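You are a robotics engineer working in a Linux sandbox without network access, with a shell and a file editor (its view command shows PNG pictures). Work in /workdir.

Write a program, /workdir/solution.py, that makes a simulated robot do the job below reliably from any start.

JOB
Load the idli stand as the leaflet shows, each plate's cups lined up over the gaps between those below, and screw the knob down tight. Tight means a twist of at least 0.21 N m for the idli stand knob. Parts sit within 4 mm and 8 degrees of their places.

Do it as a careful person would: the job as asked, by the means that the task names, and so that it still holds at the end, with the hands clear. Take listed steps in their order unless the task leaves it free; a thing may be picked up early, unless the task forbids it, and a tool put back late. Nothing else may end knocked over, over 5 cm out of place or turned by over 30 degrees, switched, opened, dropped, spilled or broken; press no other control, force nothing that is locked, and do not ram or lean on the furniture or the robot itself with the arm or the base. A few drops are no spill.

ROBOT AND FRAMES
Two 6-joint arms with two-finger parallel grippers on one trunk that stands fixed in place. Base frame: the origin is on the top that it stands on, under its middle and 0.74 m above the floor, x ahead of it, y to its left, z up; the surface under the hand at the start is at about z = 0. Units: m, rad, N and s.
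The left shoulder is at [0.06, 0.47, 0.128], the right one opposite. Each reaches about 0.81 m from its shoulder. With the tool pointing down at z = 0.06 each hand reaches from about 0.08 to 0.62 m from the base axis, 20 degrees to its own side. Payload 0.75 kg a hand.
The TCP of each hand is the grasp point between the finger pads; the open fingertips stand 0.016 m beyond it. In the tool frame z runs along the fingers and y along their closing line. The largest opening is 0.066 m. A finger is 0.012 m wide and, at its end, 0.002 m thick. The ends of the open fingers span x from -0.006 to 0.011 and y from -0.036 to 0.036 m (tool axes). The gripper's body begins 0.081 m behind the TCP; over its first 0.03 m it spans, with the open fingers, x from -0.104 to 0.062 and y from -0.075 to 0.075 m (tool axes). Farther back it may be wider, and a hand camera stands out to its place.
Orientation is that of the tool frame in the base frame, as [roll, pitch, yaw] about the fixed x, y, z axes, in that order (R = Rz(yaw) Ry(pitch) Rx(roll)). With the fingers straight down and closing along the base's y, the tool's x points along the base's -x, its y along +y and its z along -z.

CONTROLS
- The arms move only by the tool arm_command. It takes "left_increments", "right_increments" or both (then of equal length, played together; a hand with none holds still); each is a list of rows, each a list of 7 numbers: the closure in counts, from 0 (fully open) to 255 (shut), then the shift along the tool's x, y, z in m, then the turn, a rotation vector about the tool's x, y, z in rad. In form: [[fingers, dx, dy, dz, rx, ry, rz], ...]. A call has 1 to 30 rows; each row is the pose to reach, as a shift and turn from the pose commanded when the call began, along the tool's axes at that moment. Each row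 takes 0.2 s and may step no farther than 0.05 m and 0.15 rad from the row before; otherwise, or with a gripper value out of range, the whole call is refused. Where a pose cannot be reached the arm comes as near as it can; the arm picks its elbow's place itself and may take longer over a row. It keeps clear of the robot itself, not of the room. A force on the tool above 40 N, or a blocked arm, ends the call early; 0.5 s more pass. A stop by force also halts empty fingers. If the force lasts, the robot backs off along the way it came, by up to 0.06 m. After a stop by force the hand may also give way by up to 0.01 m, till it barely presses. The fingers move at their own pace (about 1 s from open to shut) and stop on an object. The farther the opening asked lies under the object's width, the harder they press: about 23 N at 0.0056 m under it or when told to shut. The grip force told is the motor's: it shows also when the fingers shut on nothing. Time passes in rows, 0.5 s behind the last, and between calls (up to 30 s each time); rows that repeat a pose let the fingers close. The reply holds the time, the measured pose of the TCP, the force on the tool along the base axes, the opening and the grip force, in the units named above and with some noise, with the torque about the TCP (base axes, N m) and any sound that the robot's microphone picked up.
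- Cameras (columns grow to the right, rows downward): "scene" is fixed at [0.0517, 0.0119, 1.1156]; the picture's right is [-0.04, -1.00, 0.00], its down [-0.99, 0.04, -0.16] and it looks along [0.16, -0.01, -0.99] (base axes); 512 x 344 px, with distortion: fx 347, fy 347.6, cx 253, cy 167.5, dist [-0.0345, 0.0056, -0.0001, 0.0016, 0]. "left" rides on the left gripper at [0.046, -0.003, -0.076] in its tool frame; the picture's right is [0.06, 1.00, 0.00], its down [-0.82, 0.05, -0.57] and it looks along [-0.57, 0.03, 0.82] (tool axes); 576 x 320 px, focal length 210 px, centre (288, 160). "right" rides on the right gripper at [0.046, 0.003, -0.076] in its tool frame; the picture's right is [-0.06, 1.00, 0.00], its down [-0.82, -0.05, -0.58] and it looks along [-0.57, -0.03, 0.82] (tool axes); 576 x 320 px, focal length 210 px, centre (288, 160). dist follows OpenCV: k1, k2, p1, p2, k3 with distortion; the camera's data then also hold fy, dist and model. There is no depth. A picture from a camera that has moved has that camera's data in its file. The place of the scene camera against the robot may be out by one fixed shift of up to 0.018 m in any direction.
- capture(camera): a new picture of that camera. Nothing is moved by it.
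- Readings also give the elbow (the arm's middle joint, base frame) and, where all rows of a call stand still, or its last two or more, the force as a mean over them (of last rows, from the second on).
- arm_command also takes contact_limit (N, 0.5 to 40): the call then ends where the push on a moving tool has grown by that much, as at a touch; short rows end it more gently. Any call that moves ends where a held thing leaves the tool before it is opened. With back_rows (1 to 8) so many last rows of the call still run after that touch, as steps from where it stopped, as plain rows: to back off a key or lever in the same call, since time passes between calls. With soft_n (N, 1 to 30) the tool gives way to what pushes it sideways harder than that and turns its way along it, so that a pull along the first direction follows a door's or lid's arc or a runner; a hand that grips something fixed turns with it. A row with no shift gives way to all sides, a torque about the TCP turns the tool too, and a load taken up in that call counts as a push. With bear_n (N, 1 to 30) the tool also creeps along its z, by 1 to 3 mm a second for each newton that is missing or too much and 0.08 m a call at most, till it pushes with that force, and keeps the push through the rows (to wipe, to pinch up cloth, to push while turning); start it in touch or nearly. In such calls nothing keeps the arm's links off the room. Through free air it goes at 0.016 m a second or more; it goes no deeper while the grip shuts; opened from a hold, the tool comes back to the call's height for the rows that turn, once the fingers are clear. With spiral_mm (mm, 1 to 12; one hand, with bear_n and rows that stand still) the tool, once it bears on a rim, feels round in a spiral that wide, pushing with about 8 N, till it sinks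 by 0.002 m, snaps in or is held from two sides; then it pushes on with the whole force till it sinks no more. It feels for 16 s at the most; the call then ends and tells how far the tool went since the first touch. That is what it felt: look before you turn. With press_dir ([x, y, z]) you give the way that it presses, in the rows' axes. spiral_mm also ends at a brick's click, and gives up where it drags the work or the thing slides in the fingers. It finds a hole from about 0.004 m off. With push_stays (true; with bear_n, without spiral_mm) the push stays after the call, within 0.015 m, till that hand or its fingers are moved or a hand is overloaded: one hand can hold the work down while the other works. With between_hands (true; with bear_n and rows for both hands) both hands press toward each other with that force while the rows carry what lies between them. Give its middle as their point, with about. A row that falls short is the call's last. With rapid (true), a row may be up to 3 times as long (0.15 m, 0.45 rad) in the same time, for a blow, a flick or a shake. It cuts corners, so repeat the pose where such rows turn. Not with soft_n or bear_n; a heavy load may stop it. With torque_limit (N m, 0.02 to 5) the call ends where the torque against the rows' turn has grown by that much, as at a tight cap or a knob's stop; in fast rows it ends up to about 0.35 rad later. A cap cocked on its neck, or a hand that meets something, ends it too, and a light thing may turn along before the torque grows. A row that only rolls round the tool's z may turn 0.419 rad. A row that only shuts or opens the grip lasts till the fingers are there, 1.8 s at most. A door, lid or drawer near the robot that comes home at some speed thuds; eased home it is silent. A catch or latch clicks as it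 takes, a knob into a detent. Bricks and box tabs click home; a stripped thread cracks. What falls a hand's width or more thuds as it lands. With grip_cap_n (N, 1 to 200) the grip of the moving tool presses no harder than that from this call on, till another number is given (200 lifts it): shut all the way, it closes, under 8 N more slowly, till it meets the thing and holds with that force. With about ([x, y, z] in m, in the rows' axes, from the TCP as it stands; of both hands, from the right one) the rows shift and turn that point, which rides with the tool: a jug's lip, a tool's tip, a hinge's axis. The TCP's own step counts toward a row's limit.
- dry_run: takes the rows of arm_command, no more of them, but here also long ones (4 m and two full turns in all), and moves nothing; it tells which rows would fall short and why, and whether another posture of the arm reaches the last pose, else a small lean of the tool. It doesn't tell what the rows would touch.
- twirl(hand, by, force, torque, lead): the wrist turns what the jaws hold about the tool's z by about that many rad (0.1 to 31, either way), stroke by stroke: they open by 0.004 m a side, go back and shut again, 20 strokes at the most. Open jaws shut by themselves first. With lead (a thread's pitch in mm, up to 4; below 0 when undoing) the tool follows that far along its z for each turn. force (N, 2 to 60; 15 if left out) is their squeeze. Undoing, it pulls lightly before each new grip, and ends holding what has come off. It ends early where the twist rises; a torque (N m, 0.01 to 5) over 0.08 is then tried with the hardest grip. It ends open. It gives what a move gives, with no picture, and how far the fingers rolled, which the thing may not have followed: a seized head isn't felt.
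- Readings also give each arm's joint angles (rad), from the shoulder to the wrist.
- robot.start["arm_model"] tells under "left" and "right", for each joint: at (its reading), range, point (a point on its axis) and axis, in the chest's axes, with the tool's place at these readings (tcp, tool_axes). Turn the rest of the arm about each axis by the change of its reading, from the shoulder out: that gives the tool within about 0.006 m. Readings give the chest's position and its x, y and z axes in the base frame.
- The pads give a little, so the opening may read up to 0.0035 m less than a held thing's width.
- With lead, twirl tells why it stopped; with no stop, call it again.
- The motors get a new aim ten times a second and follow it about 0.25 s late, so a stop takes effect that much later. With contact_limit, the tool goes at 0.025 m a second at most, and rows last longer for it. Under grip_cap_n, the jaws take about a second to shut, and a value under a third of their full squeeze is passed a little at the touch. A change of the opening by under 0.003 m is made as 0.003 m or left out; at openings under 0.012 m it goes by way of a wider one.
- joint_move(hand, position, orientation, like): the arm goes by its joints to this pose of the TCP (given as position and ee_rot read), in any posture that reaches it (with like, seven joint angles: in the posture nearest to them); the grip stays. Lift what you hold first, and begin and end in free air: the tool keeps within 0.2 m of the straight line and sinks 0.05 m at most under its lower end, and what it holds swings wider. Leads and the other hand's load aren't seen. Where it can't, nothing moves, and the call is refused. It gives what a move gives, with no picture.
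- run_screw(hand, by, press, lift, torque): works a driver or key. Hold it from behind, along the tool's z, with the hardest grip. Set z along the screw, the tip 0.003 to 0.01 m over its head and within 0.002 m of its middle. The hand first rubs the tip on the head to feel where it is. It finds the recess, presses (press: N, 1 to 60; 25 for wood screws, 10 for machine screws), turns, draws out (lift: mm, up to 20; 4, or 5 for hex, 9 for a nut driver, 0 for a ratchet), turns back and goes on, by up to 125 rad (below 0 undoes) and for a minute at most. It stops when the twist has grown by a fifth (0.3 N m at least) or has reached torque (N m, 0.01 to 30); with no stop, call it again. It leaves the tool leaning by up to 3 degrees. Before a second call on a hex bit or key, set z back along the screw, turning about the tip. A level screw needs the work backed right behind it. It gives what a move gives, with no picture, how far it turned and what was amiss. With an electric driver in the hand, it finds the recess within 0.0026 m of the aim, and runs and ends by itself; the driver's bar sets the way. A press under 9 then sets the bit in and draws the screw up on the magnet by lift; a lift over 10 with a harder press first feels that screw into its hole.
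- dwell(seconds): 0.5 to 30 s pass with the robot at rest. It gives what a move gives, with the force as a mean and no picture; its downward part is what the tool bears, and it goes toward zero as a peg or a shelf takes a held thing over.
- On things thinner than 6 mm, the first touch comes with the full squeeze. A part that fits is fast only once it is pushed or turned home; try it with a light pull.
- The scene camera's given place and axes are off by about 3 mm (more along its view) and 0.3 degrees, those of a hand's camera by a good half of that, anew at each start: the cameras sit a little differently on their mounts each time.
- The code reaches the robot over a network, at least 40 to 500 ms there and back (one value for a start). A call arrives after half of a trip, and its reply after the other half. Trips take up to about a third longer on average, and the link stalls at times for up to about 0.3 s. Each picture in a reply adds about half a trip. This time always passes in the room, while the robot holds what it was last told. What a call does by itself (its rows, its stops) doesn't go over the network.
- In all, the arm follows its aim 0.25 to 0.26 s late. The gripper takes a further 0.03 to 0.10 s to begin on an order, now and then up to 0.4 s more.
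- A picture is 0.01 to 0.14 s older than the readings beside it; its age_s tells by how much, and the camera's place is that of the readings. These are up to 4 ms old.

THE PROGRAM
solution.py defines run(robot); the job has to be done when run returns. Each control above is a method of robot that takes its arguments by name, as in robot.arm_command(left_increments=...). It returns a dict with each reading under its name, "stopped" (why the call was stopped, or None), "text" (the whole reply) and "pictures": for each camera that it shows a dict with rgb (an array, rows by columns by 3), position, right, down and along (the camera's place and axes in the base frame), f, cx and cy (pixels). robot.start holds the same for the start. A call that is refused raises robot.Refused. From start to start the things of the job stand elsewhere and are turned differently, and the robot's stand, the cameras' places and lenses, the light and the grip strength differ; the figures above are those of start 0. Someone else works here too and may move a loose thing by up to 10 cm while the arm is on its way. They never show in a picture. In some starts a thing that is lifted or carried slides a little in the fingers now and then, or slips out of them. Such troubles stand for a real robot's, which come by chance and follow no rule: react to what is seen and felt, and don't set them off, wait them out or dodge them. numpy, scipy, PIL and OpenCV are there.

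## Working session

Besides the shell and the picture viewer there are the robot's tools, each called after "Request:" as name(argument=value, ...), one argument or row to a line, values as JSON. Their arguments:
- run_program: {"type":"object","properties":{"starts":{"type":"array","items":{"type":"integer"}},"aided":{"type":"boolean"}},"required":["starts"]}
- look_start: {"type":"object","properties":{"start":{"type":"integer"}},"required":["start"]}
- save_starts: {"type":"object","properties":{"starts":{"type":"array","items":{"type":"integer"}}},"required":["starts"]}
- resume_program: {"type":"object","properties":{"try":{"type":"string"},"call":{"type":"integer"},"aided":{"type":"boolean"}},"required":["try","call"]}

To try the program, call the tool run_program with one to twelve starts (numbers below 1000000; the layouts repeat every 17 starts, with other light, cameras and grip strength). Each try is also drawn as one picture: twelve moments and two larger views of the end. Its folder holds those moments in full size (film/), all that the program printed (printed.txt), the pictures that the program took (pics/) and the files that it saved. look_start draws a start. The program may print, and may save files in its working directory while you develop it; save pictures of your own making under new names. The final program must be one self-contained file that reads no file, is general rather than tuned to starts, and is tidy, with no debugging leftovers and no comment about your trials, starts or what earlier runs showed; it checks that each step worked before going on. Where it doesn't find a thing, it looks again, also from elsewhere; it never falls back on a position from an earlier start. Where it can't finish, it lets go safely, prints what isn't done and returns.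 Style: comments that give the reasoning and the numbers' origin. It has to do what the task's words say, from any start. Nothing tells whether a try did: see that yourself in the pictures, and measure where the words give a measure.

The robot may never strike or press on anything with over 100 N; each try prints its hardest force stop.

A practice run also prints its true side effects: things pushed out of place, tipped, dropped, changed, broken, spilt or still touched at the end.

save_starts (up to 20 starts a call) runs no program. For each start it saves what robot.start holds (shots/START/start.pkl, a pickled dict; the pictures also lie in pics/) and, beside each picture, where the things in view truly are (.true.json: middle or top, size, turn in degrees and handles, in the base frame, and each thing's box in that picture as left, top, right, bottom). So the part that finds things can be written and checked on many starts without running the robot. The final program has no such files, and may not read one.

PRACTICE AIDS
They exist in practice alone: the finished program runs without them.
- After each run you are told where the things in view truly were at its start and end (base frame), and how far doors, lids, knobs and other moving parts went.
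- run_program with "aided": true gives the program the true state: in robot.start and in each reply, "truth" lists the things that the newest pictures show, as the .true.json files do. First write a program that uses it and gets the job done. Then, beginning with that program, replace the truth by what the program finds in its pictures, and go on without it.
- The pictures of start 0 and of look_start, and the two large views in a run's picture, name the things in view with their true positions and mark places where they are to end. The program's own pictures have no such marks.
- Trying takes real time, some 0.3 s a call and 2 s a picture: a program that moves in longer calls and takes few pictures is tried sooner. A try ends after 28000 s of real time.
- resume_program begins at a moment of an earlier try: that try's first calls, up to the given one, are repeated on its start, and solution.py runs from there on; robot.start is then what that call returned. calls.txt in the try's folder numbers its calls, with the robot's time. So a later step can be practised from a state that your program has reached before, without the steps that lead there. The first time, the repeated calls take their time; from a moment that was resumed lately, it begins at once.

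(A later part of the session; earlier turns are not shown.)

```bash
cd /workdir; cat src/b_see*
```

```text
# ----------------------------------------------------------------- pictures
# Corners of one finger in the tool frame: x, distance outward from its pad, z.
FINGER = np.array([[-4.5, 0, 16.5], [8, 0, 16.5], [-4.5, 3, 16.5], [8, 3, 16.5], [29, 0, -50], [27, 16, -45],
                   [-18, 0, -66], [-18, 25, -66], [36, 0, -66], [36, 25, -60]]) * MM


class View:
    """One picture of a hand camera, with the pose that the motors read for it."""

    def __init__(self, picture, arm):
        # The arm's reading, not the picture's own place: that is shifted by up to 2 mm, which no joint accounts for.
        self.side, self.load, self.read = arm.side, arm.load, arm.read
        self.focal = picture["f"]
        self.centre = np.array([picture["cx"], picture["cy"]]) - 0.5
        # The square root evens out the grain between dark and bright areas.
        self.colour = cv2.GaussianBlur(np.sqrt(picture["rgb"].astype(np.float32) / 255), (0, 0), 0.6)
        self.gray = self.colour.mean(axis=2)
        self.red = 2 * (self.colour[..., 0] - self.colour[..., 1])
        self.free = np.zeros(self.gray.shape, np.uint8)
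        self.free[3:-3, 3:-3] = 1
        for sign in (-1, 1):
            corners = (FINGER + [0, arm.width / 2, 0]) * [1, sign, 1]
            pixels = self.project(carry(inverse(arm.chain.mount), corners)).astype(np.int32)
            cv2.fillConvexPoly(self.free, cv2.convexHull(pixels), 0)
        self.free = cv2.erode(self.free, np.ones((7, 7), np.uint8))
        self.blinds = []     # discs that hide what is behind them: (pose in the camera's frame, radius)

    def project(self, points):
        pixels = points[..., :2] / np.maximum(points[..., 2:], 5 * MM) * self.focal + self.centre
        return np.clip(pixels, -1e4, 1e4)

    def sees(self, points):
        pixels = self.project(points)
        seen = (points[..., 2] > 0.02) & (sample(self.free, pixels, cv2.INTER_NEAREST) > 0)
        for disc, radius in self.blinds:
            middle, normal = disc[:3, 3], disc[:3, 2]
            share = (middle @ normal) / (points @ normal + 1e-9)
            inside = np.linalg.norm(points * share[..., None] - middle, axis=-1) < radius
            seen &= ~(inside & (share > 0) & (share < 1) & (abs((points - middle) @ normal) > 6 * MM))
        return seen


def sample(image, pixels, how=cv2.INTER_LINEAR):
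    grid = pixels.astype(np.float32).reshape(-1, pixels.shape[-2], 2)
    return cv2.remap(image, grid, None, how).reshape(pixels.shape[:-1] + image.shape[2:])


def outline(thing, eye, focal):
    """Points on the edges that a part shows to an eye: rows of place, direction, outward direction, polarity.

    Polarity 1 means brighter inside, -1 darker inside, 0 either way.
    """
    kind, covered, mounted, rows = thing.kind, thing.covered, thing.mounted, []

    def circle(radius, z, polarity, half=0, at=(0, 0, 0)):
        to_eye = eye - at - UP * z
        count = int(np.clip(2 * np.pi * radius * focal / np.linalg.norm(to_eye) / 3.5, 10, 56))
        out = unit(np.arctan2(to_eye[1], to_eye[0]) + (np.arange(count) + 0.5) * 2 * np.pi / count)
        out = out[half * (out @ to_eye - radius) >= 0]      # half: 1 the near side, -1 the far side
        rows.append(np.column_stack([out * radius + at + UP * z, np.cross(UP, out), out, np.full(len(out), polarity)]))

    def flanks(radius, low, high, polarity):
        away = np.hypot(eye[0], eye[1])
        if away < 2 * radius or high <= low:
            return
        count = int(np.clip((high - low) * away * focal / np.sum((eye - UP * high) ** 2) / 3.5, 2, 24))
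        for sign in (-1, 1):
            out = unit(np.arctan2(eye[1], eye[0]) + sign * np.arccos(radius / away))
            rows.append(np.array([[*(out * radius + UP * z), *UP, *out, polarity]
                                  for z in np.linspace(low, high, count)]))

    def bore(top):
        circle(BORE + CHAMFER, top, -1, 1)
        if not mounted:
            circle(BORE, top - CHAMFER, -1, -1)

    radius, top = RADIUS[kind], HEIGHT[kind]
    close = np.linalg.norm(eye - UP * top) < 0.2     # from farther off the small edges blur into each other
    if thing.tilt or thing.doubtful and kind == "knob":
        # Its silhouette: what of its profile's circles and flanks does not have the part itself behind it.
        profile = PROFILE[kind][kind == "knob":]     # brass shows only against the red
        for (radius, z), (next_radius, next_z) in zip(profile, np.roll(profile, -1, axis=0)):
            circle(radius, z, 1)
            if radius == next_radius:
                flanks(radius, z + 2 * MM, next_z - 2 * MM, 1)
        if kind == "knob" and eye[2] > top:
            circle(*profile[-1], 0, 1)
        elif kind == "knob" and eye[2] < 0:
            circle(*profile[0], -1, 1)
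            circle(*PROFILE[kind][0], -1, -1)
        edges = np.vstack(rows)
        rays = edges[:, :3] + np.linspace(-0.03, 0.03, 61)[:, None, None] * (eye - edges[:, :3]) / np.linalg.norm(eye)
        solid = np.interp(rays[..., 2], *PROFILE[kind].T[::-1], 0, 0) - 0.3 * MM
        backed = np.any(np.hypot(rays[..., 0], rays[..., 1]) < solid, axis=0)
        return edges[close & (backed == (edges[:, 9] < 1))]
    if kind == "plate":
        for cup in unit(np.arange(4) * QUARTER):
            circle(CUP_RADIUS, SHEET, 1, at=cup * CUP_RING)
        circle(radius, SHEET, 1, -1)
        if close and not covered:
            bore(top)
            circle(HUB_RADIUS, top, 0, -1)
            flanks(HUB_RADIUS, SHEET + 2 * MM, top - 2 * MM, 0)
    elif kind == "stand":
        if covered < 40 * MM:
            circle(radius, FOOT, 1)
        flanks(THREAD_RADIUS, max(covered, top - THREAD_LENGTH) + MM, top - 2 * MM, 0)
        flanks(ROD_RADIUS, max(covered + 6 * MM, top - 0.07), top - THREAD_LENGTH - 3 * MM, 0)
    elif kind == "knob":
        # Eight lobes; this is their mean radius, and that of the flat top.
        circle(14.55 * MM, top - 1.5 * MM, 1, -1)
        circle(15.05 * MM, 9.5 * MM, 1, 1)
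        flanks(15.8 * MM, 11 * MM, top - 4 * MM, 1)
    elif not covered:
        # Steel is brighter than the table, but may be darker than a plate behind it.
        if close or not mounted:
            circle(radius, top, not mounted, -1)
            circle(radius - 0.2 * MM, top, not mounted, 1)
        if close:
            bore(top)
            flanks(radius, 2 * MM, top - 2 * MM, 0)
            circle(radius, 0, 0, 1)
    return np.vstack(rows) if rows else np.zeros((0, 10))


class Contour:
    """A part's outline laid over a picture, for a pose given in the camera's frame."""

    def __init__(self, view, thing, pose):
        self.view, self.kind, self.pose = view, thing.kind, pose
        self.image = view.red if thing.kind == "knob" else view.gray
        rows = outline(thing, inverse(pose)[:3, 3], view.focal)
        self.total = len(rows)
        self.rows = rows[view.sees(carry(pose, rows[:, :3]))] if len(rows) else rows
        self.support = 0.0     # the share of these points that have found an edge
        self.needed = 0.4 if thing.kind == "stand" else 0.5
        # The knob's lobes stand a millimetre out of the circle that is taken for it. In pixels:
        self.rough = (thing.kind == "knob") * round(2 * MM * view.focal / np.linalg.norm(pose[:3, 3])) / 2
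        if thing.kind == "plate" and np.linalg.norm(pose[:3, 3]) < 0.17:
            self.needed = 0.3     # from so near, the glare of the cups' walls reverses many edges

    def lay(self, motion):
        """Pixels, outward normals, and the pixels moved along those per unit of twist."""
        pose = self.pose @ twist(motion)
        points = carry(pose, self.rows[:, :3])
        pixels = self.view.project(points)
        along, out = (self.view.project(points + 1e-5 * directions @ pose[:3, :3].T) - pixels
                      for directions in (self.rows[:, 3:6], self.rows[:, 6:9]))
        normals = along[:, ::-1] * [1, -1] / (np.linalg.norm(along, axis=1, keepdims=True) + 1e-12)
        normals *= np.sign(np.sum(normals * out, axis=1, keepdims=True))
        slope = np.column_stack([normals, -np.sum(normals * points[:, :2], axis=1) / points[:, 2]])
        slope = slope * self.view.focal / points[:, 2:] @ pose[:3, :3]
        return pixels, normals, np.hstack([slope, np.cross(self.rows[:, :3], slope)])

    def steps(self, pixels, normals, half):
        """Brightness step across each edge point, signed so that the expected one is positive."""
        step = sample(self.image, pixels - half * normals) - sample(self.image, pixels + half * normals)
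        return np.where(self.rows[:, 9] == 0, abs(step), step * self.rows[:, 9])

    def search(self, prior):
        """The yaw and the shift in pixels at which most of the outline meets an edge, given the twist's covariance."""
        slopes, yaws = self.lay(np.zeros(6))[2], [0.0]
        if self.kind == "plate":
            # Steps of 0.04 rad move a cup by under 2 mm.
            yaws = 0.04 * np.array(sorted(range(-5, 6), key=abs)[:1 + 2 * int(2.5 * np.sqrt(prior[5, 5]) / 0.04)])
        reach = np.clip(2.5 * np.sqrt(np.einsum("ni,ij,nj->n", slopes, prior, slopes).max()), 2, 28)
        ticks = np.arange(-np.ceil(reach), np.ceil(reach) + 1)
        shifts = np.stack(np.meshgrid(ticks, ticks), -1).reshape(-1, 1, 2)
        found = []
        for yaw in yaws:
            pixels, normals, _ = self.lay(np.eye(6)[5] * yaw)
            # Capped, so that one glaring edge cannot outvote many faint ones.
            scores = np.tanh(self.steps(pixels + shifts, normals, 1.2) / 0.1).mean(axis=1)
            scores -= 0.1 * np.sum(shifts[:, 0] ** 2, axis=1) / reach ** 2
            found.append((yaw, shifts[scores.argmax(), 0], scores.max()))
        return max(found, key=lambda option: option[2])[:2]

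    def edges(self, pixels, normals, reach):
        """Distance along each normal to the best edge within `reach` pixels, and whether there is one."""
        ticks = np.arange(-reach - 0.5, reach + 0.6, 0.5)
        steps = self.steps(pixels + ticks[:, None, None] * normals, normals, 0.8)
        peaks = (steps[1:-1] >= steps[:-2]) & (steps[1:-1] > steps[2:]) & (steps[1:-1] > 0.018)
        rank = peaks * np.sqrt(abs(steps[1:-1])) * np.exp(-(ticks[1:-1, None] / reach) ** 2)
        best, index = rank.argmax(axis=0) + 1, np.arange(len(pixels))
        before, peak, after = (steps[best + k, index] for k in (-1, 0, 1))
        fine = np.clip(0.25 * (before - after) / np.minimum(before - 2 * peak + after, -1e-6), -0.25, 0.25)
        return ticks[best] + fine, rank.max(axis=0) > 0


def align(contours, prior):
    """Twists that bring the contours onto the picture's edges, given their joint covariance.

    Returns the twists and their covariance, and leaves with each contour the
    share of its points that found an edge.
    """
    count = len(contours)
    motion, stiffness = np.zeros((count, 6)), np.linalg.inv(prior)
    motion[:, 5], shifts = zip(*(contour.search(prior[6 * k:6 * k + 6, 6 * k:6 * k + 6])
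                                 for k, contour in enumerate(contours)))
    for reach, tolerance in ((3, 2.0), (3, 1.2), (2, 0.8), (2, 0.7), (1.5, 0.7)):
        targets = []
        for k, contour in enumerate(contours):
            pixels, normals, _ = contour.lay(motion[k])
            distance, found = contour.edges(pixels + shifts[k], normals, reach + contour.rough)
            targets.append((pixels + shifts[k] + normals * distance[:, None], found))
            contour.support = np.mean(found & (abs(distance) < 1.0 + contour.rough))
        for step in range(3):
            information, pull = stiffness.copy(), -stiffness @ motion.ravel()
            for k, (contour, (target, found)) in enumerate(zip(contours, targets)):
                pixels, normals, slopes = contour.lay(motion[k])
                miss = np.sum((target - pixels) * normals, axis=1)
                # One pixel per point: three times the scatter, as the errors along an edge go together.
                scale = tolerance + contour.rough + (0 if step else np.linalg.norm(shifts[k]))
                weight = found / (1 + (miss / scale) ** 2)
                if contour.kind == "knob":
                    weight = weight / 4
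                information[6 * k:6 * k + 6, 6 * k:6 * k + 6] += slopes.T @ (slopes * weight[:, None])
                pull[6 * k:6 * k + 6] += slopes.T @ (weight * miss)
            motion += np.linalg.solve(information, pull).reshape(count, 6)
        shifts = np.zeros((count, 2))
    return motion.ravel(), np.linalg.inv(information)


def refit(view, thing, pose, tool):
    """A held part's pose in the camera's frame, found from its last one, and the share of its outline that fits.

    `tool` is given in that frame too.
    """
    view.blinds = []
    # A knob's outline is much the same at any small tilt, and its lobes make it a poor gauge of distance.
    # So its height in the fingers, which tells whether it is on the rod, is changed only on good evidence.
    tilts = thing.kind != "knob"
    usual = np.repeat([1.2 * MM, 0.02], 3) if tilts else np.array([1.2 * MM, 1.2 * MM, 0.4 * MM, 0.001, 0.001, 0.001])

    def fit(start, spreads):
        for spread in spreads:
            contour = Contour(view, thing, start)
            if len(contour.rows) < 8:
                return 0.0, start
            start = start @ twist(align([contour], np.diag(usual * spread) ** 2)[0])
        return contour.support, start

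    near = fit(pose, (1.0, 0.5))
    # It may have slid along the pads, or swung between them. A wide search can be misled, so it has to win clearly.
    pads = tool @ frame(UP * 8 * MM)
    starts = [pads @ spin(1, swing * DEG) @ inverse(pads) @ pose for swing in ((0, -7, 7, -15, 15) if tilts else (0,))]
    far = max((fit(start, (3.0, 1.0, 0.5)) for start in starts), key=lambda option: option[0])
    return far if far[0] > near[0] + 0.15 else near


# ---------------------------------------------------------------- the world
class Thing:
    def __init__(self, kind, index):
        self.kind, self.index = kind, index     # index: where its x, y, z, yaw, pitch and roll stand in the state
        self.covered = 0.0                      # other parts hide its rod or its hub up to this height
        self.mounted = False                    # whether the rod passes through its bore
        self.tilt = 0.0                         # if it has toppled: toward its yaw
        self.doubtful = False                   # whether it takes a close look to tell that
        self.hemmed = False                     # whether the stand keeps the hands from it
        self.misses = 0                         # pictures in a row that should have shown it and didn't


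class World:
    """Kalman filter over both arms' error terms and the places of the things.

    The read pose of a hand is degrees off, but in a way that a few constant
    terms describe. Every picture of things of known size on the flat table
    refines those terms along with the places.
    """

    def __init__(self, chains):
        self.chains, size = chains, len(Chain.SPREAD)
        self.terms = {side: slice(k * size, (k + 1) * size) for k, side in enumerate(chains)}
        self.mean = np.zeros(size * len(chains))
        self.cov = np.diag(np.tile(Chain.SPREAD, len(chains)) ** 2)
        self.things = []

    def add(self, kind, place, spread, on=None):
        self.things.append(Thing(kind, len(self.mean)))
        self.mean, self.cov = np.pad(self.mean, (0, 6)), np.pad(self.cov, (0, 6))
        self.put(self.things[-1], place, spread, on)
        return self.things[-1]

    def put(self, thing, place, spread, on=None):
        """Sets a thing's x, y, z and yaw anew, and its pitch and roll if it is not level.

        With `on`, its x and y go with those of that thing.
        """
        own = slice(thing.index, thing.index + 6)
        place, spread = (np.pad(values, (0, 6 - len(values))) for values in (place, spread))
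        keep = np.eye(len(self.mean))
        keep[own] = 0
        if on:
            keep[thing.index:thing.index + 2, on.index:on.index + 2] = np.eye(2)
        self.mean[own] = place
        self.cov = keep @ self.cov @ keep.T
        self.cov[own, own] += np.diag(np.square(spread))

    def loosen(self, things, spread):
        """Allows for the things having moved, together, by about this x, y, z, yaw and so on."""
        for axis, amount in enumerate(spread):
            where = [thing.index + axis for thing in things]
            self.cov[np.ix_(where, where)] += amount ** 2

    def place(self, thing):
        return self.mean[thing.index:thing.index + 3].copy()

    def yaw(self, thing):
        return self.mean[thing.index + 3]

    def foot(self, thing):
        return posed(*self.mean[thing.index:thing.index + 6])

    def pose(self, thing):
        return self.foot(thing) @ resting(thing.kind, thing.tilt)

    def turn_to(self, thing, yaw):
        self.mean[thing.index + 3] = yaw

    def all(self, kind):
        return [thing for thing in self.things if thing.kind == kind]

    def apart(self, thing, place):
        return np.linalg.norm((self.place(thing) - place)[:2])

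    def true(self, side, read, load):
        return self.chains[side].true(read, self.mean[self.terms[side]], load)

    def camera(self, view):
        return self.true(view.side, view.read, view.load)[1]

    def observe(self, view, things, farthest=0.6):
        """Takes in a picture. Returns the things that it confirms, and those that it should show but doesn't."""
        _, camera, by_term = self.true(view.side, view.read, view.load)
        missed, entries = [], []
        for thing in things:
            pose = inverse(camera) @ self.pose(thing)
            contour = Contour(view, thing, pose)
            height = (camera[2, 3] - self.place(thing)[2] - SHEET) / np.linalg.norm(pose[:3, 3])
            # Far or grazing views add bias rather than knowledge.
            fair = thing.kind == "stand" or height > 0.2 and len(contour.rows) >= 0.3 * contour.total
            if fair and len(contour.rows) >= 8 and np.linalg.norm(pose[:3, 3]) < farthest:
                entries.append((thing, contour))
        while entries:
            gain = np.zeros((6 * len(entries), len(self.mean)))
            by_camera = np.vstack([-adjoint(inverse(contour.pose)) for _, contour in entries])
            gain[:, self.terms[view.side]] = by_camera @ adjoint(inverse(camera)) @ by_term
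            for k, (thing, _) in enumerate(entries):
                by_place = adjoint(inverse(self.pose(thing)) @ frame(self.place(thing)))
                axes = np.column_stack([UP, unit(self.yaw(thing) + QUARTER), self.foot(thing)[:3, 0]])
                by_place[:, 3:] = by_place[:, 3:] @ axes
                gain[6 * k:6 * k + 6, thing.index:thing.index + 6] = by_place
            # What the terms leave unexplained in a camera's pose, and the bias of one outline's fit.
            stray = np.diag(np.repeat([0.25 * MM, 0.0012], 3) ** 2)
            bias = np.diag(np.tile(np.repeat([0.2 * MM, 0.002], 3), len(entries)) ** 2)
            prior = gain @ self.cov @ gain.T + by_camera @ stray @ by_camera.T + bias
            motion, posterior = align([contour for _, contour in entries], prior)
            worst = min(entries, key=lambda entry: entry[1].support - entry[1].needed)
            if worst[1].support < worst[1].needed:
                entries.remove(worst)
                missed.append(worst[0])
                continue
            blend = np.linalg.solve(prior, gain @ self.cov).T
            self.mean = self.mean + blend @ motion
            self.cov = self.cov - blend @ (prior - posterior) @ blend.T
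            self.cov = (self.cov + self.cov.T) / 2
            break
        return [thing for thing, _ in entries], missed
```

```bash
cd /workdir; cat src/c_arm* src/d_find*
```

```text
# ----------------------------------------------------------------- the arms
class Mishap(Exception):
    """A step did not work out. The job takes a fresh look and goes on from what it finds."""


class Arm:
    """Moves one hand to true poses. Commands and readings are in the motors' terms; the world translates."""

    FULL_OPENING = 0.066
    # How far a command must lead each joint, going up and going down in angle, before
    # friction lets it follow (rad). Gravity makes the two unequal. The values are on
    # the low side, so as not to overshoot; every small step corrects them.
    LEAD = {1: np.array([1, -3, -1, 3, 2, 3]) * 1e-3, -1: np.array([-1.5, -34, -12, -4, -7, -4]) * 1e-3}
    SLACK = np.array([0.8, 2.5, 4, 6, 6, 6]) * 1e-3          # a joint is not reversed for less: it jitters as much
    MORE_LEAD = np.array([5, 28, 14, 14, 10, 12]) * 1e-3     # the most that friction adds to that in any posture
    STOPS = np.array([3.0, 1.39, 2.88, 3.0, 2.17, 3.0])      # just short of the joints' ends, which would end a call
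    EASY_SPAN = 0.585                                        # shoulder to wrist with the elbow bent by half a radian
    STIFFNESS = {1: 160, 2: 350}                             # of shoulder and elbow, N m a radian

    def __init__(self, robot, side, world):
        self.robot, self.side, self.world, self.chain = robot, side, world, world.chains[side]
        self.reply = robot.start
        self.opening = self.FULL_OPENING
        self.lead, self.way = dict(self.LEAD), np.ones(6)
        self.held = None     # the thing in the fingers
        self.grip = None     # and its pose in the camera's frame
        self.aim = self.read
        self.regain()

    @property
    def read(self):
        return read_pose(self.reply, self.side)

    @property
    def width(self):
        return self.reply[self.side + "_width"]

    @property
    def push(self):
        """The upward force on the tool, with the joints' friction in it."""
        return self.reply[self.side + "_contact_force"][2]

    @property
    def twist(self):
        """The torque against a clockwise turn of an upright hand, with the wrist's own friction in it."""
        return -self.read[:3, 2] @ self.reply[self.side + "_ft_torque"]

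    @property
    def rolled(self):
        """The last joint's commanded angle."""
        return self.chain.joints(self.aim)[5]

    @property
    def load(self):
        return float(bool(self.held) and self.held.kind in ("plate", "stand"))

    @property
    def tool(self):
        return self.world.true(self.side, self.read, self.load)[0]

    @property
    def camera(self):
        return self.world.true(self.side, self.read, self.load)[1]

    @property
    def part(self):
        """The true pose of the held thing."""
        return self.camera @ self.grip

    def holding(self, part):
        """The tool pose that gives the held thing this pose."""
        return part @ inverse(self.part) @ self.tool

    def to_read(self, tool):
        """The reading at which the tool truly has this pose."""
        read = tool
        for _ in range(4):
            read = read @ inverse(self.world.true(self.side, read, self.load)[0]) @ tool
        return read

    def regain(self):
        """Rows count from the commanded pose, which is unknown after a stop. An absolute move sets it anew."""
        self.aim = self.read
        try:
            self.reply = self.robot.joint_move(hand=self.side, position=self.reply[self.side + "_position"],
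                                               orientation=self.reply[self.side + "_ee_rot"],
                                               like=self.reply[self.side + "_joint angles"])
        except self.robot.Refused:
            pass     # then the reading is the best guess, good to about a centimetre

    def play(self, poses):
        counts = int(round(255 * (1 - self.opening / self.FULL_OPENING)))
        for first in range(0, len(poses), 30):
            steps = [inverse(self.aim) @ pose for pose in poses[first:first + 30]]
            rows = [[counts, *map(float, step[:3, 3]), *map(float, turn_vector(step[:3, :3]))] for step in steps]
            try:
                self.reply = self.robot.arm_command(**{self.side + "_increments": rows})
            except self.robot.Refused as refusal:
                raise Mishap(f"the {self.side} arm refused a move: {refusal}") from refusal
            self.aim = squared_up(self.aim @ steps[-1])
            # Friction leaves the tool up to 3 cm off its command; more means that it has fallen short.
            short = "out of reach" in self.reply["text"] or np.linalg.norm((self.read - self.aim)[:3, 3]) > 0.05
            if self.reply["stopped"] or short:
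                reason = self.reply["stopped"] or "it fell short"
                self.regain()
                raise Mishap(f"the {self.side} arm stopped: {reason}")

    def fingers(self, opening):
        self.opening = opening
        self.play([self.aim] * 3)

    def roll(self, angle, pace=0.21):
        """Turns the last joint alone, by `pace` a row."""
        # In calls of under half a turn, beyond which a rotation vector would be ambiguous.
        calls = int(abs(angle) / 2.6) + 1
        count = int(abs(angle) / calls / pace) + 1
        for _ in range(calls):
            rows = [self.aim @ spin(2, angle * share) for share in np.arange(1, count + 1) / count / calls]
            self.play(rows + rows[-1:] * 2)

    def press(self, newtons):
        """Adds this much downward push. Done joint by joint, since a lower pose would also push sideways."""
        angles = self.chain.joints(self.aim)
        links = self.chain.links(angles)
        for j, stiffness in self.STIFFNESS.items():
            angles[j] += newtons * np.linalg.norm((links[6] - links[j])[:2, 3]) / stiffness
        self.play(self.path(self.aim, self.chain.links(angles)[6]))

    def fits(self, thing):
        """Whether the shut fingers span the part's width, or its length if it lies. The pads give by up to 3.5 mm."""
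        sizes = [GRIP_WIDTH[thing.kind]] + [HEIGHT[thing.kind]] * (thing.tilt == QUARTER)
        return any(-5.5 * MM < self.width - size < 4 * MM for size in sizes)

    def path(self, start, goal, polar=False):
        """Rows from one pose to another: straight, or swung round the shoulder so as to keep clear of it."""
        hub, ends = frame(self.chain.shoulder), []
        for pose in (start, goal):
            bearing = polar * np.arctan2(*(pose - hub)[1::-1, 3])
            local = spin(2, -bearing) @ inverse(hub) @ pose
            # The heading is taken the way round that passes the arm's own direction, not the wrist's stop.
            heading = polar * heading_of(local)
            ends.append((bearing, heading, local[:3, 3], turn(-UP * heading) @ local[:3, :3]))
        (bearing, heading, first, axes), (last_bearing, last_heading, last, last_axes) = ends
        swing, veer, tip = last_bearing - bearing, last_heading - heading, turn_vector(last_axes @ axes.T)
        length = np.hypot(np.linalg.norm(last - first), swing * max(first[0], last[0]))
        # Rows may be 0.05 m and 0.15 rad long, of which the friction's lead takes up to a third.
        # The ends are eased, which makes the middle rows 1.57 times the mean.
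        count = int(1.57 * max(length / 0.028, np.hypot(np.linalg.norm(tip), swing + veer) / 0.1)) + 1
        rows = [hub @ spin(2, bearing + share * swing)
                @ frame(first + share * (last - first), turn(UP * (heading + share * veer)) @ turn(share * tip) @ axes)
                for share in (1 - np.cos(np.pi * np.arange(1, count + 1) / count)) / 2]
        # A hand that turns on its way can take the wrist farther out than at either end.
        span = max(self.EASY_SPAN, *(np.linalg.norm(self.chain.to_wrist(pose)) for pose in (start, goal)))
        return [self.chain.drawn_in(row, span) for row in rows] if polar else rows

    def follow(self, poses):
        """Goes through read poses, each joint commanded past its goal by the lag that friction gives it."""
        at, rows = self.chain.joints(self.read), [self.aim]
        for pose in poses:
            want = self.chain.joints(pose)
            self.way = np.where(wrap(want - at) * self.way < -self.SLACK, -self.way, self.way)
            at = np.where(wrap(want - at) * self.way > 0, want, at)
            angles = want + np.where(self.way > 0, self.lead[1], self.lead[-1])
            row = self.chain.links(np.clip(angles, -self.STOPS, self.STOPS))[6]
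            step = inverse(rows[-1]) @ row
            fits = np.linalg.norm(step[:3, 3]) < 0.048 and np.linalg.norm(turn_vector(step[:3, :3])) < 0.145
            rows += [row] if fits else self.path(rows[-1], row)
        self.play(rows[1:] + rows[-1:] * 2)     # two rows at rest let the arm catch up

    def move(self, *tools, polar=False):
        """Goes through true tool poses in free air, to within some millimetres."""
        poses = [self.read]
        for tool in tools:
            poses += self.path(poses[-1], self.to_read(tool), polar)
        self.lead = dict(self.LEAD)
        self.follow(poses[1:])

    def rise(self):
        if aloft(self.tool)[2, 3] > self.tool[2, 3] + 0.01:
            self.move(aloft(self.tool))

    def step(self, tool):
        """A short move that also learns the friction here, and so ends within about a millimetre."""
        goal = self.to_read(tool)
        want = self.chain.joints(goal)
        need = wrap(want - self.chain.joints(self.read))
        self.follow(self.path(self.read, goal))
        left = wrap(want - self.chain.joints(self.read))
        for sign, usual in self.LEAD.items():
            # Half of what is left over is learnt, the rest being jitter. The bound keeps the lead
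            # from winding up against something that blocks the tool.
            lead = self.lead[sign] + 0.5 * left * (self.way == sign) * (need * sign > 0)
            self.lead[sign] = usual + np.clip(lead - usual, -self.MORE_LEAD, self.MORE_LEAD)

    def settle(self, tool, across=0.8 * MM, along=1.2 * MM, tries=8):
        """Steps until the tool is this near its goal sideways and in height. Returns how far off and above it is."""
        for _ in range(tries):
            self.step(tool)
            miss = (self.tool - tool)[:3, 3]
            if np.hypot(*miss[:2]) < across and abs(miss[2]) < along:
                break
        return np.hypot(*miss[:2]), miss[2]

    def look(self):
        view = View(self.robot.capture(camera=self.side)["pictures"][self.side], self)
        if self.held:
            kind = self.held.kind
            view.blinds.append((self.grip @ frame(UP * SHEET), RADIUS[kind] + 3 * MM) if kind == "plate" else
                               (frame(carry(self.grip, UP * HEIGHT[kind] / 2)), RADIUS[kind] + 6 * MM))
        return view


# ------------------------------------------------------------ finding things
LIKELY = 0.38     # a part scores 0.4 to 0.7 in `likeness`; print and reflections stay under 0.35


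class Chart:
    """A picture redrawn as seen from straight above, on a grid that covers what the hands can reach."""

    PITCH = 1.5 * MM
    X, Y = np.meshgrid(np.arange(-0.06, 0.64, PITCH), np.arange(-0.72, 0.72, PITCH))
    # The circles by which a part is found: its height, then each one's radius and whether it is brighter inside.
    RINGS = {"plate": (SHEET, [(CUP_RADIUS, 1)]),
             "stand": (FOOT, [(RADIUS["stand"], 1)]),
             "knob": (20 * MM, [(15.5 * MM, 1)]),
             "collar": (HEIGHT["collar"], [(RADIUS["collar"], 0.65), (BORE + CHAMFER / 2, -0.35)]),
             "spacer": (HEIGHT["spacer"], [(RADIUS["spacer"], 0.6), (BORE + CHAMFER / 2, -0.4)]),
             "lying spacer": (11 * MM, [(RADIUS["spacer"], 1)])}

    def __init__(self, view, camera, height, image):
        ground = np.dstack([self.X, self.Y, np.full_like(self.X, height)]).astype(np.float32)
        points = carry(inverse(camera).astype(np.float32), ground)
        self.image = sample(image, view.project(points))
        # Lower than about 35 degrees over the table, a spacer's bore no longer shows.
        steep = np.hypot(self.X - camera[0, 3], self.Y - camera[1, 3]) < 1.45 * (camera[2, 3] - height)
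        self.valid = (view.sees(points) & steep).astype(np.float32)

    @classmethod
    def place(cls, index):
        return np.array([cls.X.flat[index], cls.Y.flat[index], 0.0])

    @classmethod
    def within(cls, place, radius):
        return np.hypot(cls.X - place[0], cls.Y - place[1]) < radius

    def rings(self, rings):
        """At each cell: how strongly the rings about it are edges of the right sign, and how much of them is seen."""
        slopes = np.dstack([cv2.Sobel(self.image, -1, *order) for order in ((1, 0), (0, 1))]) / 8
        # Once clear of the grain, an edge counts by its direction alone: steel is dim or glaring as the light falls.
        slopes *= (self.valid / (np.linalg.norm(slopes, axis=2) + 0.015))[..., None]
        half = int(max(radius for radius, _ in rings) / self.PITCH) + 4
        offsets = np.dstack(np.meshgrid(*[np.arange(-half, half + 1.0)] * 2))
        span = np.linalg.norm(offsets, axis=2)
        bands = [np.exp(-0.5 * ((span - radius / self.PITCH) / 0.9) ** 2) for radius, _ in rings]
        kernel = sum(weight * band / band.sum() for band, (_, weight) in zip(bands, rings))
        score = sum(cv2.filter2D(slopes[..., k], -1, -kernel * offsets[..., k] / np.maximum(span, 1)) for k in (0, 1))
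        return score, cv2.filter2D(self.valid, -1, abs(kernel))


def likeness(world, views, kind, z):
    """How much each cell looks like the middle of such a part standing at height z (0 to about 0.7), and its yaw."""
    height, rings = Chart.RINGS[kind]
    charts = (Chart(view, world.camera(view), z + height, view.red if kind == "knob" else view.gray) for view in views)
    score, seen = sum(np.array(chart.rings(rings)) for chart in charts)
    if kind != "plate":
        return score / (seen + 0.5), np.zeros_like(score)
    # Four cups in a square. Before the camera is calibrated each may be some millimetres off.
    score, yaws = cv2.dilate(score, np.ones((3, 3), np.uint8)), np.arange(0, 90, 5) * DEG
    totals = []
    for yaw in yaws:
        cups = np.round(unit(yaw + np.arange(4) * QUARTER)[:, 1::-1] * CUP_RING / Chart.PITCH).astype(int)
        found, shown = (sum(np.roll(layer, cup, (0, 1)) for cup in cups) for layer in (score, seen))
        totals.append(found / np.maximum(shown + 0.5, 3.5))
    return np.max(totals, axis=0), yaws[np.argmax(totals, axis=0)]


def posture(world, views, kind, place):
    """Score, tilt and foot of the pose near `place` that explains the most edge points in these close views."""
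    trial, options = Thing(kind, None), []
    trial.doubtful = True
    for trial.tilt in (0.0, *TILTS[kind]):
        for yaw in ALL_ROUND if 0 < trial.tilt < np.pi else [0.0]:
            foot, rest = upright(place, yaw), resting(kind, trial.tilt)
            freedom = adjoint(inverse(rest)) * [4 * MM, 4 * MM, 0.3 * MM, 0.005, 0.005, 5 * DEG]
            scores, moves = np.zeros(len(views)), []
            for k, view in enumerate(views):
                contour = Contour(view, trial, inverse(world.camera(view)) @ foot @ rest)
                if len(contour.rows) >= 8:
                    motion = align([contour], freedom @ freedom.T)[0]
                    steps = contour.steps(*contour.lay(motion)[:2], 1 + contour.rough / 2)
                    # A point without an edge counts against the pose. Red against no red makes higher steps.
                    height = np.where(contour.rows[:, 9] * (kind == "knob"), 0.3, 0.08)
                    scores[k] = np.sum(np.tanh(steps / height) - 0.5)
                    moves.append(adjoint(rest) @ motion)
            if moves:
                # One upright pose competes with the best of many leaning ones, so it is given a start.
                score = scores.mean() + 1.5 * (not trial.tilt)
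                options.append((score, trial.tilt, foot @ twist(np.mean(moves, axis=0))))
    return max(options, key=lambda option: option[0], default=(-np.inf, 0.0, frame(place)))


def leaflet_distance(world, views):
    """Each cell's distance from the leaflet's foot: from what no view shows as bare table and is no part."""
    least = np.full(Chart.X.shape, np.inf)
    for view in views:
        chart = Chart(view, world.camera(view), 0.0, view.gray)
        table = np.percentile(chart.image[chart.valid > 0], 35)     # most of any view is the dark table
        least = np.minimum(least, np.where(chart.valid > 0, cv2.blur(chart.image, (5, 5)) / table, np.inf))
    bright = np.isfinite(least) & (least > 1.35)
    for thing in world.things:
        bright[Chart.within(world.place(thing), RADIUS[thing.kind] + 0.02)] = False
    bright = cv2.morphologyEx(bright.astype(np.uint8), cv2.MORPH_OPEN, np.ones((9, 9), np.uint8))
    outside, inside = (cv2.distanceTransform(mask, cv2.DIST_L2, 5) for mask in (1 - bright, bright))
    return Chart.PITCH * (outside - inside)
```

```bash
cd /workdir; cat src/e_plan* src/f_scene*
```

```text
# ----------------------------------------------------------------- planning
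ORDER = ("spacer", "plate") * 4 + ("collar", "knob")     # as the leaflet shows
# Height of each part's frame on the loaded stand. The lowest spacer rests on a boss;
# a plate's hub begins 12 mm above the bottom of its cups.
HUB_FROM, BOSS = 12 * MM, 12 * MM
SEATS = np.cumsum([BOSS] + [HEIGHT[below] - HUB_FROM * (above == "plate") for below, above in zip(ORDER, ORDER[1:])])
# Leaning by 32 degrees, the hand's body passes the rod and its camera still clears a plate's rim.
# At 46 degrees it reaches things close beside the plates, and the camera just clears the table.
# Leaning the other way by 38 degrees, its housing does.
LEAN, FAR_LEAN, BACK_LEAN = 32 * DEG, 46 * DEG, -38 * DEG
MIDDLE_LEAN = 3 * DEG     # of a swing that rights a toppled part
GRIP_WIDTH = {"spacer": 19 * MM, "plate": 20 * MM, "collar": 28 * MM, "knob": 32 * MM, "stand": 8 * MM}
# The fingers take a plate's hub, the rod above the collar's seat, and the knob well above the collar that it will meet.
GRIP_FROM = {"plate": SHEET, "stand": SEATS[-1], "knob": 4 * MM}
PLAY = 14 * MM          # by so much the fingers stand wider than the part that they go round
CRUISE = 0.225          # TCP height at which a plate clears the rod even when the arm sags by 2 cm

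Way = namedtuple("Way", "merit arm heading lean")     # a way to put a hand round a thing


def grasp(kind, place, heading, lean, tilt=0.0):
    """The tool pose that holds a part resting at `place`, with 2.5 mm of air under the fingers."""
    axes = attitude(heading, lean)
    if tilt:
        # The pads take a toppled part by its middle, so as to clear the table however it is turned.
        middle = carry(resting(kind, tilt), UP * MIDDLE[kind])
        return frame(place + UP * max(middle[2], 9.5 * MM) - axes @ [1.5 * MM, 0, 12 * MM], axes)
    # The fingertip's lowest corner goes on the part's axis; an upright hand's own axis does, so as to turn it.
    tip = np.array([7.5 if lean > 0 else -4.5 if lean < 0 else 0, 0, 16]) * MM
    return frame(place + UP * (GRIP_FROM.get(kind, 0) + 2.5 * MM) - axes @ tip, axes)


def next_tilt(tilt):
    """A hand can lean over by a quarter turn, so a part that is more than that from upright takes two goes."""
    return QUARTER * (tilt > QUARTER)


def aloft(tool):
    # An upright hand has less reach at that height, and has only the knob to carry or to clear.
    height = CRUISE - 0.015 * (tool[2, 2] < -0.97)
    return shifted(tool, UP * max(height - tool[2, 3], 0))


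def drawn_back(tool, distance):
    return shifted(tool, -distance * unit(heading_of(tool)))


def box(*spans):
    ticks = [np.linspace(low, high, int((high - low) / 15) + 2) for low, high in spans]
    return np.stack(np.meshgrid(*ticks), -1).reshape(-1, 3) * MM


# Points throughout the hand in the tool frame, from the stated spans and from pictures of it.
HOUSING = box((-104, -64), (-25, 25), (-140, -96))
PALM = np.array([[0, -25, -80], [0, 25, -80]]) * MM
BODY = np.vstack([box((-35, 25), (-75, 75), (-120, -81)),       # the fingers' rail
                  box((35, 62), (-15, 15), (-95, -70)),         # the camera, with the housing opposite it
                  box((-35, 35), (-35, 35), (-240, -120)),      # motor and wrist
                  HOUSING])
BLADE = np.vstack([box((-4.5 - 0.17 * back, 8 + 0.32 * back), (0, 3 + 0.25 * back), (16 - back, 16 - back))
                   for back in range(0, 81, 8)])
HAND = {kind: np.vstack([BODY] + [(BLADE + [0, (width + PLAY) / 2, 0]) * [1, sign, 1] for sign in (-1, 1)])
        for kind, width in GRIP_WIDTH.items()}


def ease(chain, tool):
    """1 where the arm takes this pose with room to spare, 0 at a joint's limit or a singular posture."""
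    _, slope, elbow, roll, bend, hand = chain.joints(tool)
    # The robot's own guard keeps the palm 0.175 m from the shoulder's axis.
    palm = np.linalg.norm((carry(tool, PALM) - chain.shoulder)[:, :2], axis=1).min()
    return min(1.0, (elbow - 0.2) / 0.6, (2.85 - elbow) / 0.3, (1.35 - slope) / 0.2, (bend - 0.25) / 0.25,
               (2.1 - bend) / 0.15, (2.3 - abs(roll)) / 0.5, (2.9 - abs(hand)) / 0.4, (palm - 0.175) / 0.025)


class Room:
    """What the hands must keep clear of: upright columns, and the leaflet."""

    def __init__(self, world, leaflet, loose, stand=None, level=0):
        """`loose` lie on the table, and the stand bears the first `level` parts."""
        self.leaflet = leaflet
        self.margin = 6 * MM     # for what the hand strays on its way down
        # Columns are x, y, radius and height. First the mast between the arms, which leans back from a round foot.
        columns = [(0, 0, 0.053, 0.075), (0, 0, 0.035, 0.11), (0, 0, 0.022, 0.16), (-0.02, 0, 0.025, 0.26),
                   (-0.06, 0, 0.035, 1.0)]
        for chain in world.chains.values():
            columns += [(*chain.shoulder[:2], 0.085, 0.09), (*chain.shoulder[:2], 0.07, 0.19)]
        for thing in loose:
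            x, y, z = world.place(thing)
            columns += ([(x, y, RADIUS["plate"], z + SHEET), (x, y, HUB_RADIUS, z + HEIGHT["plate"])]
                        if thing.kind == "plate" else [(x, y, RADIUS[thing.kind], z + HEIGHT[thing.kind])])
        if stand:
            x, y, _ = world.place(stand)
            columns += [(x, y, THREAD_RADIUS, HEIGHT["stand"]), (x, y, RADIUS["stand"], FOOT)]
            columns += [(x, y, RADIUS["plate"], SEATS[k] + SHEET) for k in range(level) if ORDER[k] == "plate"]
        self.columns = np.array(columns)

    def gaps(self, points):
        """Each point's level distance from each column, and from the leaflet."""
        cells = (points[None, :, :2] - Chart.place(0)[:2]) / Chart.PITCH
        cells = np.clip(cells, 0, np.array(Chart.X.shape[::-1]) - 1)
        # The leaflet leans back by half its height; a little less is assumed.
        return (np.linalg.norm(points[:, None, :2] - self.columns[:, :2], axis=2) - self.columns[:, 2],
                sample(self.leaflet, cells)[0] + 0.4 * points[:, 2])

    def free_radius(self, places):
        columns, leaflet = self.gaps(places)
        return np.minimum(columns.min(axis=1), leaflet)

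    def clearance(self, points):
        columns, leaflet = self.gaps(points)
        return min(np.maximum(columns, points[:, 2:] - self.columns[:, 3]).min(), leaflet.min())

    def merit(self, chain, tool, kind):
        """Above 0 if the hand can come straight down to this pose with its fingers round such a part; 1 at best."""
        merit = min(ease(chain, tool), ease(chain, aloft(tool)))
        if merit > 0:
            # More than 20 mm to spare is no gain.
            merit = min(merit, (self.clearance(carry(tool, HAND[kind])) - self.margin) / (20 * MM))
        # Among equals, the posture with the wrist least turned.
        return merit - 0.02 * abs(chain.joints(tool)[5] * merit)

    def best_hold(self, chain, kind, grip, poses):
        """The merit of the best of these poses for a part that has the pose `grip` in the tool frame, and that pose."""
        return max(((self.merit(chain, pose @ inverse(grip), kind), pose) for pose in poses),
                   key=lambda option: option[0], default=(-1.0, None))


# ------------------------------------------------------------- what is where
class Scene:
    """Finds the things with the hand cameras and keeps track of them."""

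    # Where a hand looks from: x, y toward its own side, z, heading toward its own side, lean (m, degrees).
    # The second round is for what the first has not shown.
    ROUNDS = ([(0.20, 0.42, 0.30, -20, 0), (0.31, 0.42, 0.28, 0, -15), (0.30, 0.20, 0.28, -20, -14),
               (0.20, 0.20, 0.30, -50, 0), (0.15, 0.20, 0.28, -90, -15), (0.25, 0.25, 0.26, -45, 15)],
              [(0.28, 0.52, 0.25, 20, -20), (0.36, 0.30, 0.25, -10, -20), (0.38, 0.14, 0.25, -70, -5),
               (0.24, 0.14, 0.25, -135, -10), (0.12, 0.14, 0.25, -40, -10), (0.14, 0.28, 0.25, -140, -20),
               (0.28, 0.30, 0.25, -170, -10)])
    REST = (0.22, 0.37, 0.27, -75, 5)     # out of the other hand's way, with the stand in view

    def __init__(self, robot):
        self.world = World({side: Chain(robot.start, side) for side in ("left", "right")})
        self.arms = [Arm(robot, side, self.world) for side in self.world.chains]
        self.parked = []
        self.stand = None
        self.stack = []          # the parts on the rod, from below
        self.leaflet = None      # distance from the leaflet, on the chart's grid
        self.surveyed = False
        self.astray = set()      # kinds of which a part has left the table and may have fallen since

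    def loose(self, kind=None):
        """The parts on the table: upright ones first, and of those the nearest to the stand."""
        taken = [self.stand] + self.stack + [arm.held for arm in self.arms]
        things = [thing for thing in self.world.things if thing not in taken and kind in (None, thing.kind)]
        return sorted(things, key=lambda thing: thing.tilt + self.world.apart(thing, self.rod) if self.stand else 0)

    def plates(self):
        return [thing for thing in self.stack if thing.kind == "plate"]

    @property
    def rod(self):
        return self.world.place(self.stand) * [1, 1, 0]

    @property
    def marker(self):
        """What shows best where the stand is: its top plate, or else its own disc."""
        return ([self.stand] + self.plates())[-1]

    def showing(self):
        """The stand and what no plate covers on it."""
        if not self.stand or any(arm.held is self.stand for arm in self.arms):
            return []
        return [self.stand] + self.stack[self.stack.index(self.marker) if self.plates() else 0:]

    def room(self, level=None, without=()):
        loose = [thing for thing in self.loose() if thing not in without]
        return Room(self.world, self.leaflet, loose, None if level is None else self.stand, level)

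    def view(self, arm):
        view = arm.look()
        from_world = inverse(self.world.camera(view))
        view.blinds += [(from_world @ self.world.pose(thing) @ frame(UP * SHEET), RADIUS[thing.kind] + 3 * MM)
                        for thing in self.stack if thing.kind in ("plate", "knob")]
        return view

    def look(self, arm):
        """Takes a picture and learns from it. Returns it and the things that it confirms."""
        view = self.view(arm)
        known = [thing for thing in self.loose() if not thing.doubtful]
        seen, missed = self.world.observe(view, known + self.showing())
        for thing in seen + missed:
            thing.misses = 0 if thing in seen else thing.misses + 1
        return view, seen

    def shows(self, arm, thing):
        # A second picture, in case the grain spoilt the first.
        return any(thing in self.look(arm)[1] for _ in range(2))

    def confirm(self, arm, thing):
        if not self.shows(arm, thing):
            raise Mishap(f"the {thing.kind} is not where it was seen")

    def watch_stand(self, arm):
        """Has the resting hand make sure that the stand has stayed, before `arm` comes down without seeing it."""
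        other, = (other for other in self.arms if other is not arm)
        other.reply = arm.reply     # a resting arm creeps by millimetres; every reply has the readings of both
        view = self.view(other)
        hand = inverse(self.world.camera(view)) @ arm.tool @ frame(-UP * 0.07)
        view.blinds.append((frame(hand[:3, 3]), 0.11))
        trial = copy.copy(self.world)     # from that far off it can tell a move, but not refine the place
        trial.cov = trial.cov.copy()
        trial.loosen([self.marker], [4 * MM, 4 * MM, 0, 0.05])
        _, missed = trial.observe(view, [self.marker], farthest=0.8)
        if missed or trial.apart(self.marker, self.world.place(self.marker)) > 6 * MM:
            raise Mishap("the stand is not where it was seen")

    def go_to_outlook(self, arm, outlook):
        x, y, z, heading, lean = outlook
        sign = np.sign(arm.chain.shoulder[1])
        arm.opening = Arm.FULL_OPENING
        arm.move(frame([x, sign * y, z], attitude(sign * heading * DEG, lean * DEG)), polar=True)

    def hand_over(self, arm=None):
        """Gives the table to this arm: any other goes to its rest."""
        for other in self.arms:
            if other is not arm and other not in self.parked:
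                other.rise()
                self.go_to_outlook(other, self.REST)
        self.parked = [other for other in self.arms if other is not arm]

    def lacking(self):
        return [kind for kind in RADIUS if len(self.world.all(kind)) < max(ORDER.count(kind), 1)]

    def survey(self):
        """Forgets the loose parts and finds them afresh."""
        world, views, sightings = self.world, [], 0
        world.things = [thing for thing in world.things if thing not in self.loose()]
        self.hand_over()
        for outlooks in self.ROUNDS:
            for arm in self.arms:
                self.hand_over(arm)
                for outlook in outlooks:
                    self.go_to_outlook(arm, outlook)
                    view, seen = self.look(arm)
                    views.append(view)
                    sightings += self.marker in seen
                    # Plates are found at once: they calibrate the arm for the pictures to come.
                    self.find("plate", views[-1:])
            if self.stand and (sightings < 3 or self.marker.misses > 1):
                self.find_stand_again(views)
            for kind in ("plate", "stand", "knob", "collar", "spacer"):
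                self.find(kind, views)
            if not self.lacking():
                break
        self.find("spacer", views, lying=True)
        if not self.stand:
            raise Mishap("the stand was not found")
        if self.leaflet is None:
            self.leaflet = leaflet_distance(world, views)
        self.surveyed = True

    def find(self, kind, views, lying=False):
        world = self.world
        if kind not in self.lacking():
            return
        score, yaw = likeness(world, views, "lying " * lying + kind, 0.0)
        for thing in world.things:
            score[Chart.within(world.place(thing), 0.8 * (RADIUS[thing.kind] + RADIUS[kind]))] = 0
        while kind in self.lacking() and score.max() > LIKELY:
            cell = score.argmax()
            spread = [0.02, 0.02, 0.1 * MM, 0.08] if kind == "plate" else [3 * MM, 3 * MM, 0.1 * MM, 0.0]
            thing = world.add(kind, [*Chart.place(cell), yaw.flat[cell]], spread)
            # From up here a toppled knob looks like an upright one, and a lying spacer like a faint upright one.
            thing.doubtful = lying or kind in self.astray and (kind == "knob" or kind == "spacer" and score.max() < 0.5)
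            score[Chart.within(Chart.place(cell), 1.6 * RADIUS[kind])] = 0
            if not thing.doubtful and not sum(len(world.observe(view, [thing])[0]) for view in views):
                world.things.remove(thing)
            elif kind == "stand":
                self.stand = thing

    def find_stand_again(self, views):
        world, marker = self.world, self.marker
        score, yaw = likeness(world, views, marker.kind, world.place(marker)[2])
        score[~Chart.within(self.rod, 0.13)] = 0     # nobody moves it by more than 10 cm
        cell = score.argmax()
        if score.max() < LIKELY:
            raise Mishap("the stand was not found again")
        self.stand_moved(Chart.place(cell) - self.rod, yaw.flat[cell] - world.yaw(marker))
        for view in views:
            view.blinds = []
            world.observe(view, [marker])

    def stand_moved(self, shift, turned=0.0):
        for thing in [self.stand] + self.stack:
            self.world.mean[thing.index:thing.index + 4] += [*shift[:2], 0, turned]
        self.world.loosen([self.stand] + self.stack, [3 * MM, 3 * MM, 0, 0.05])
```

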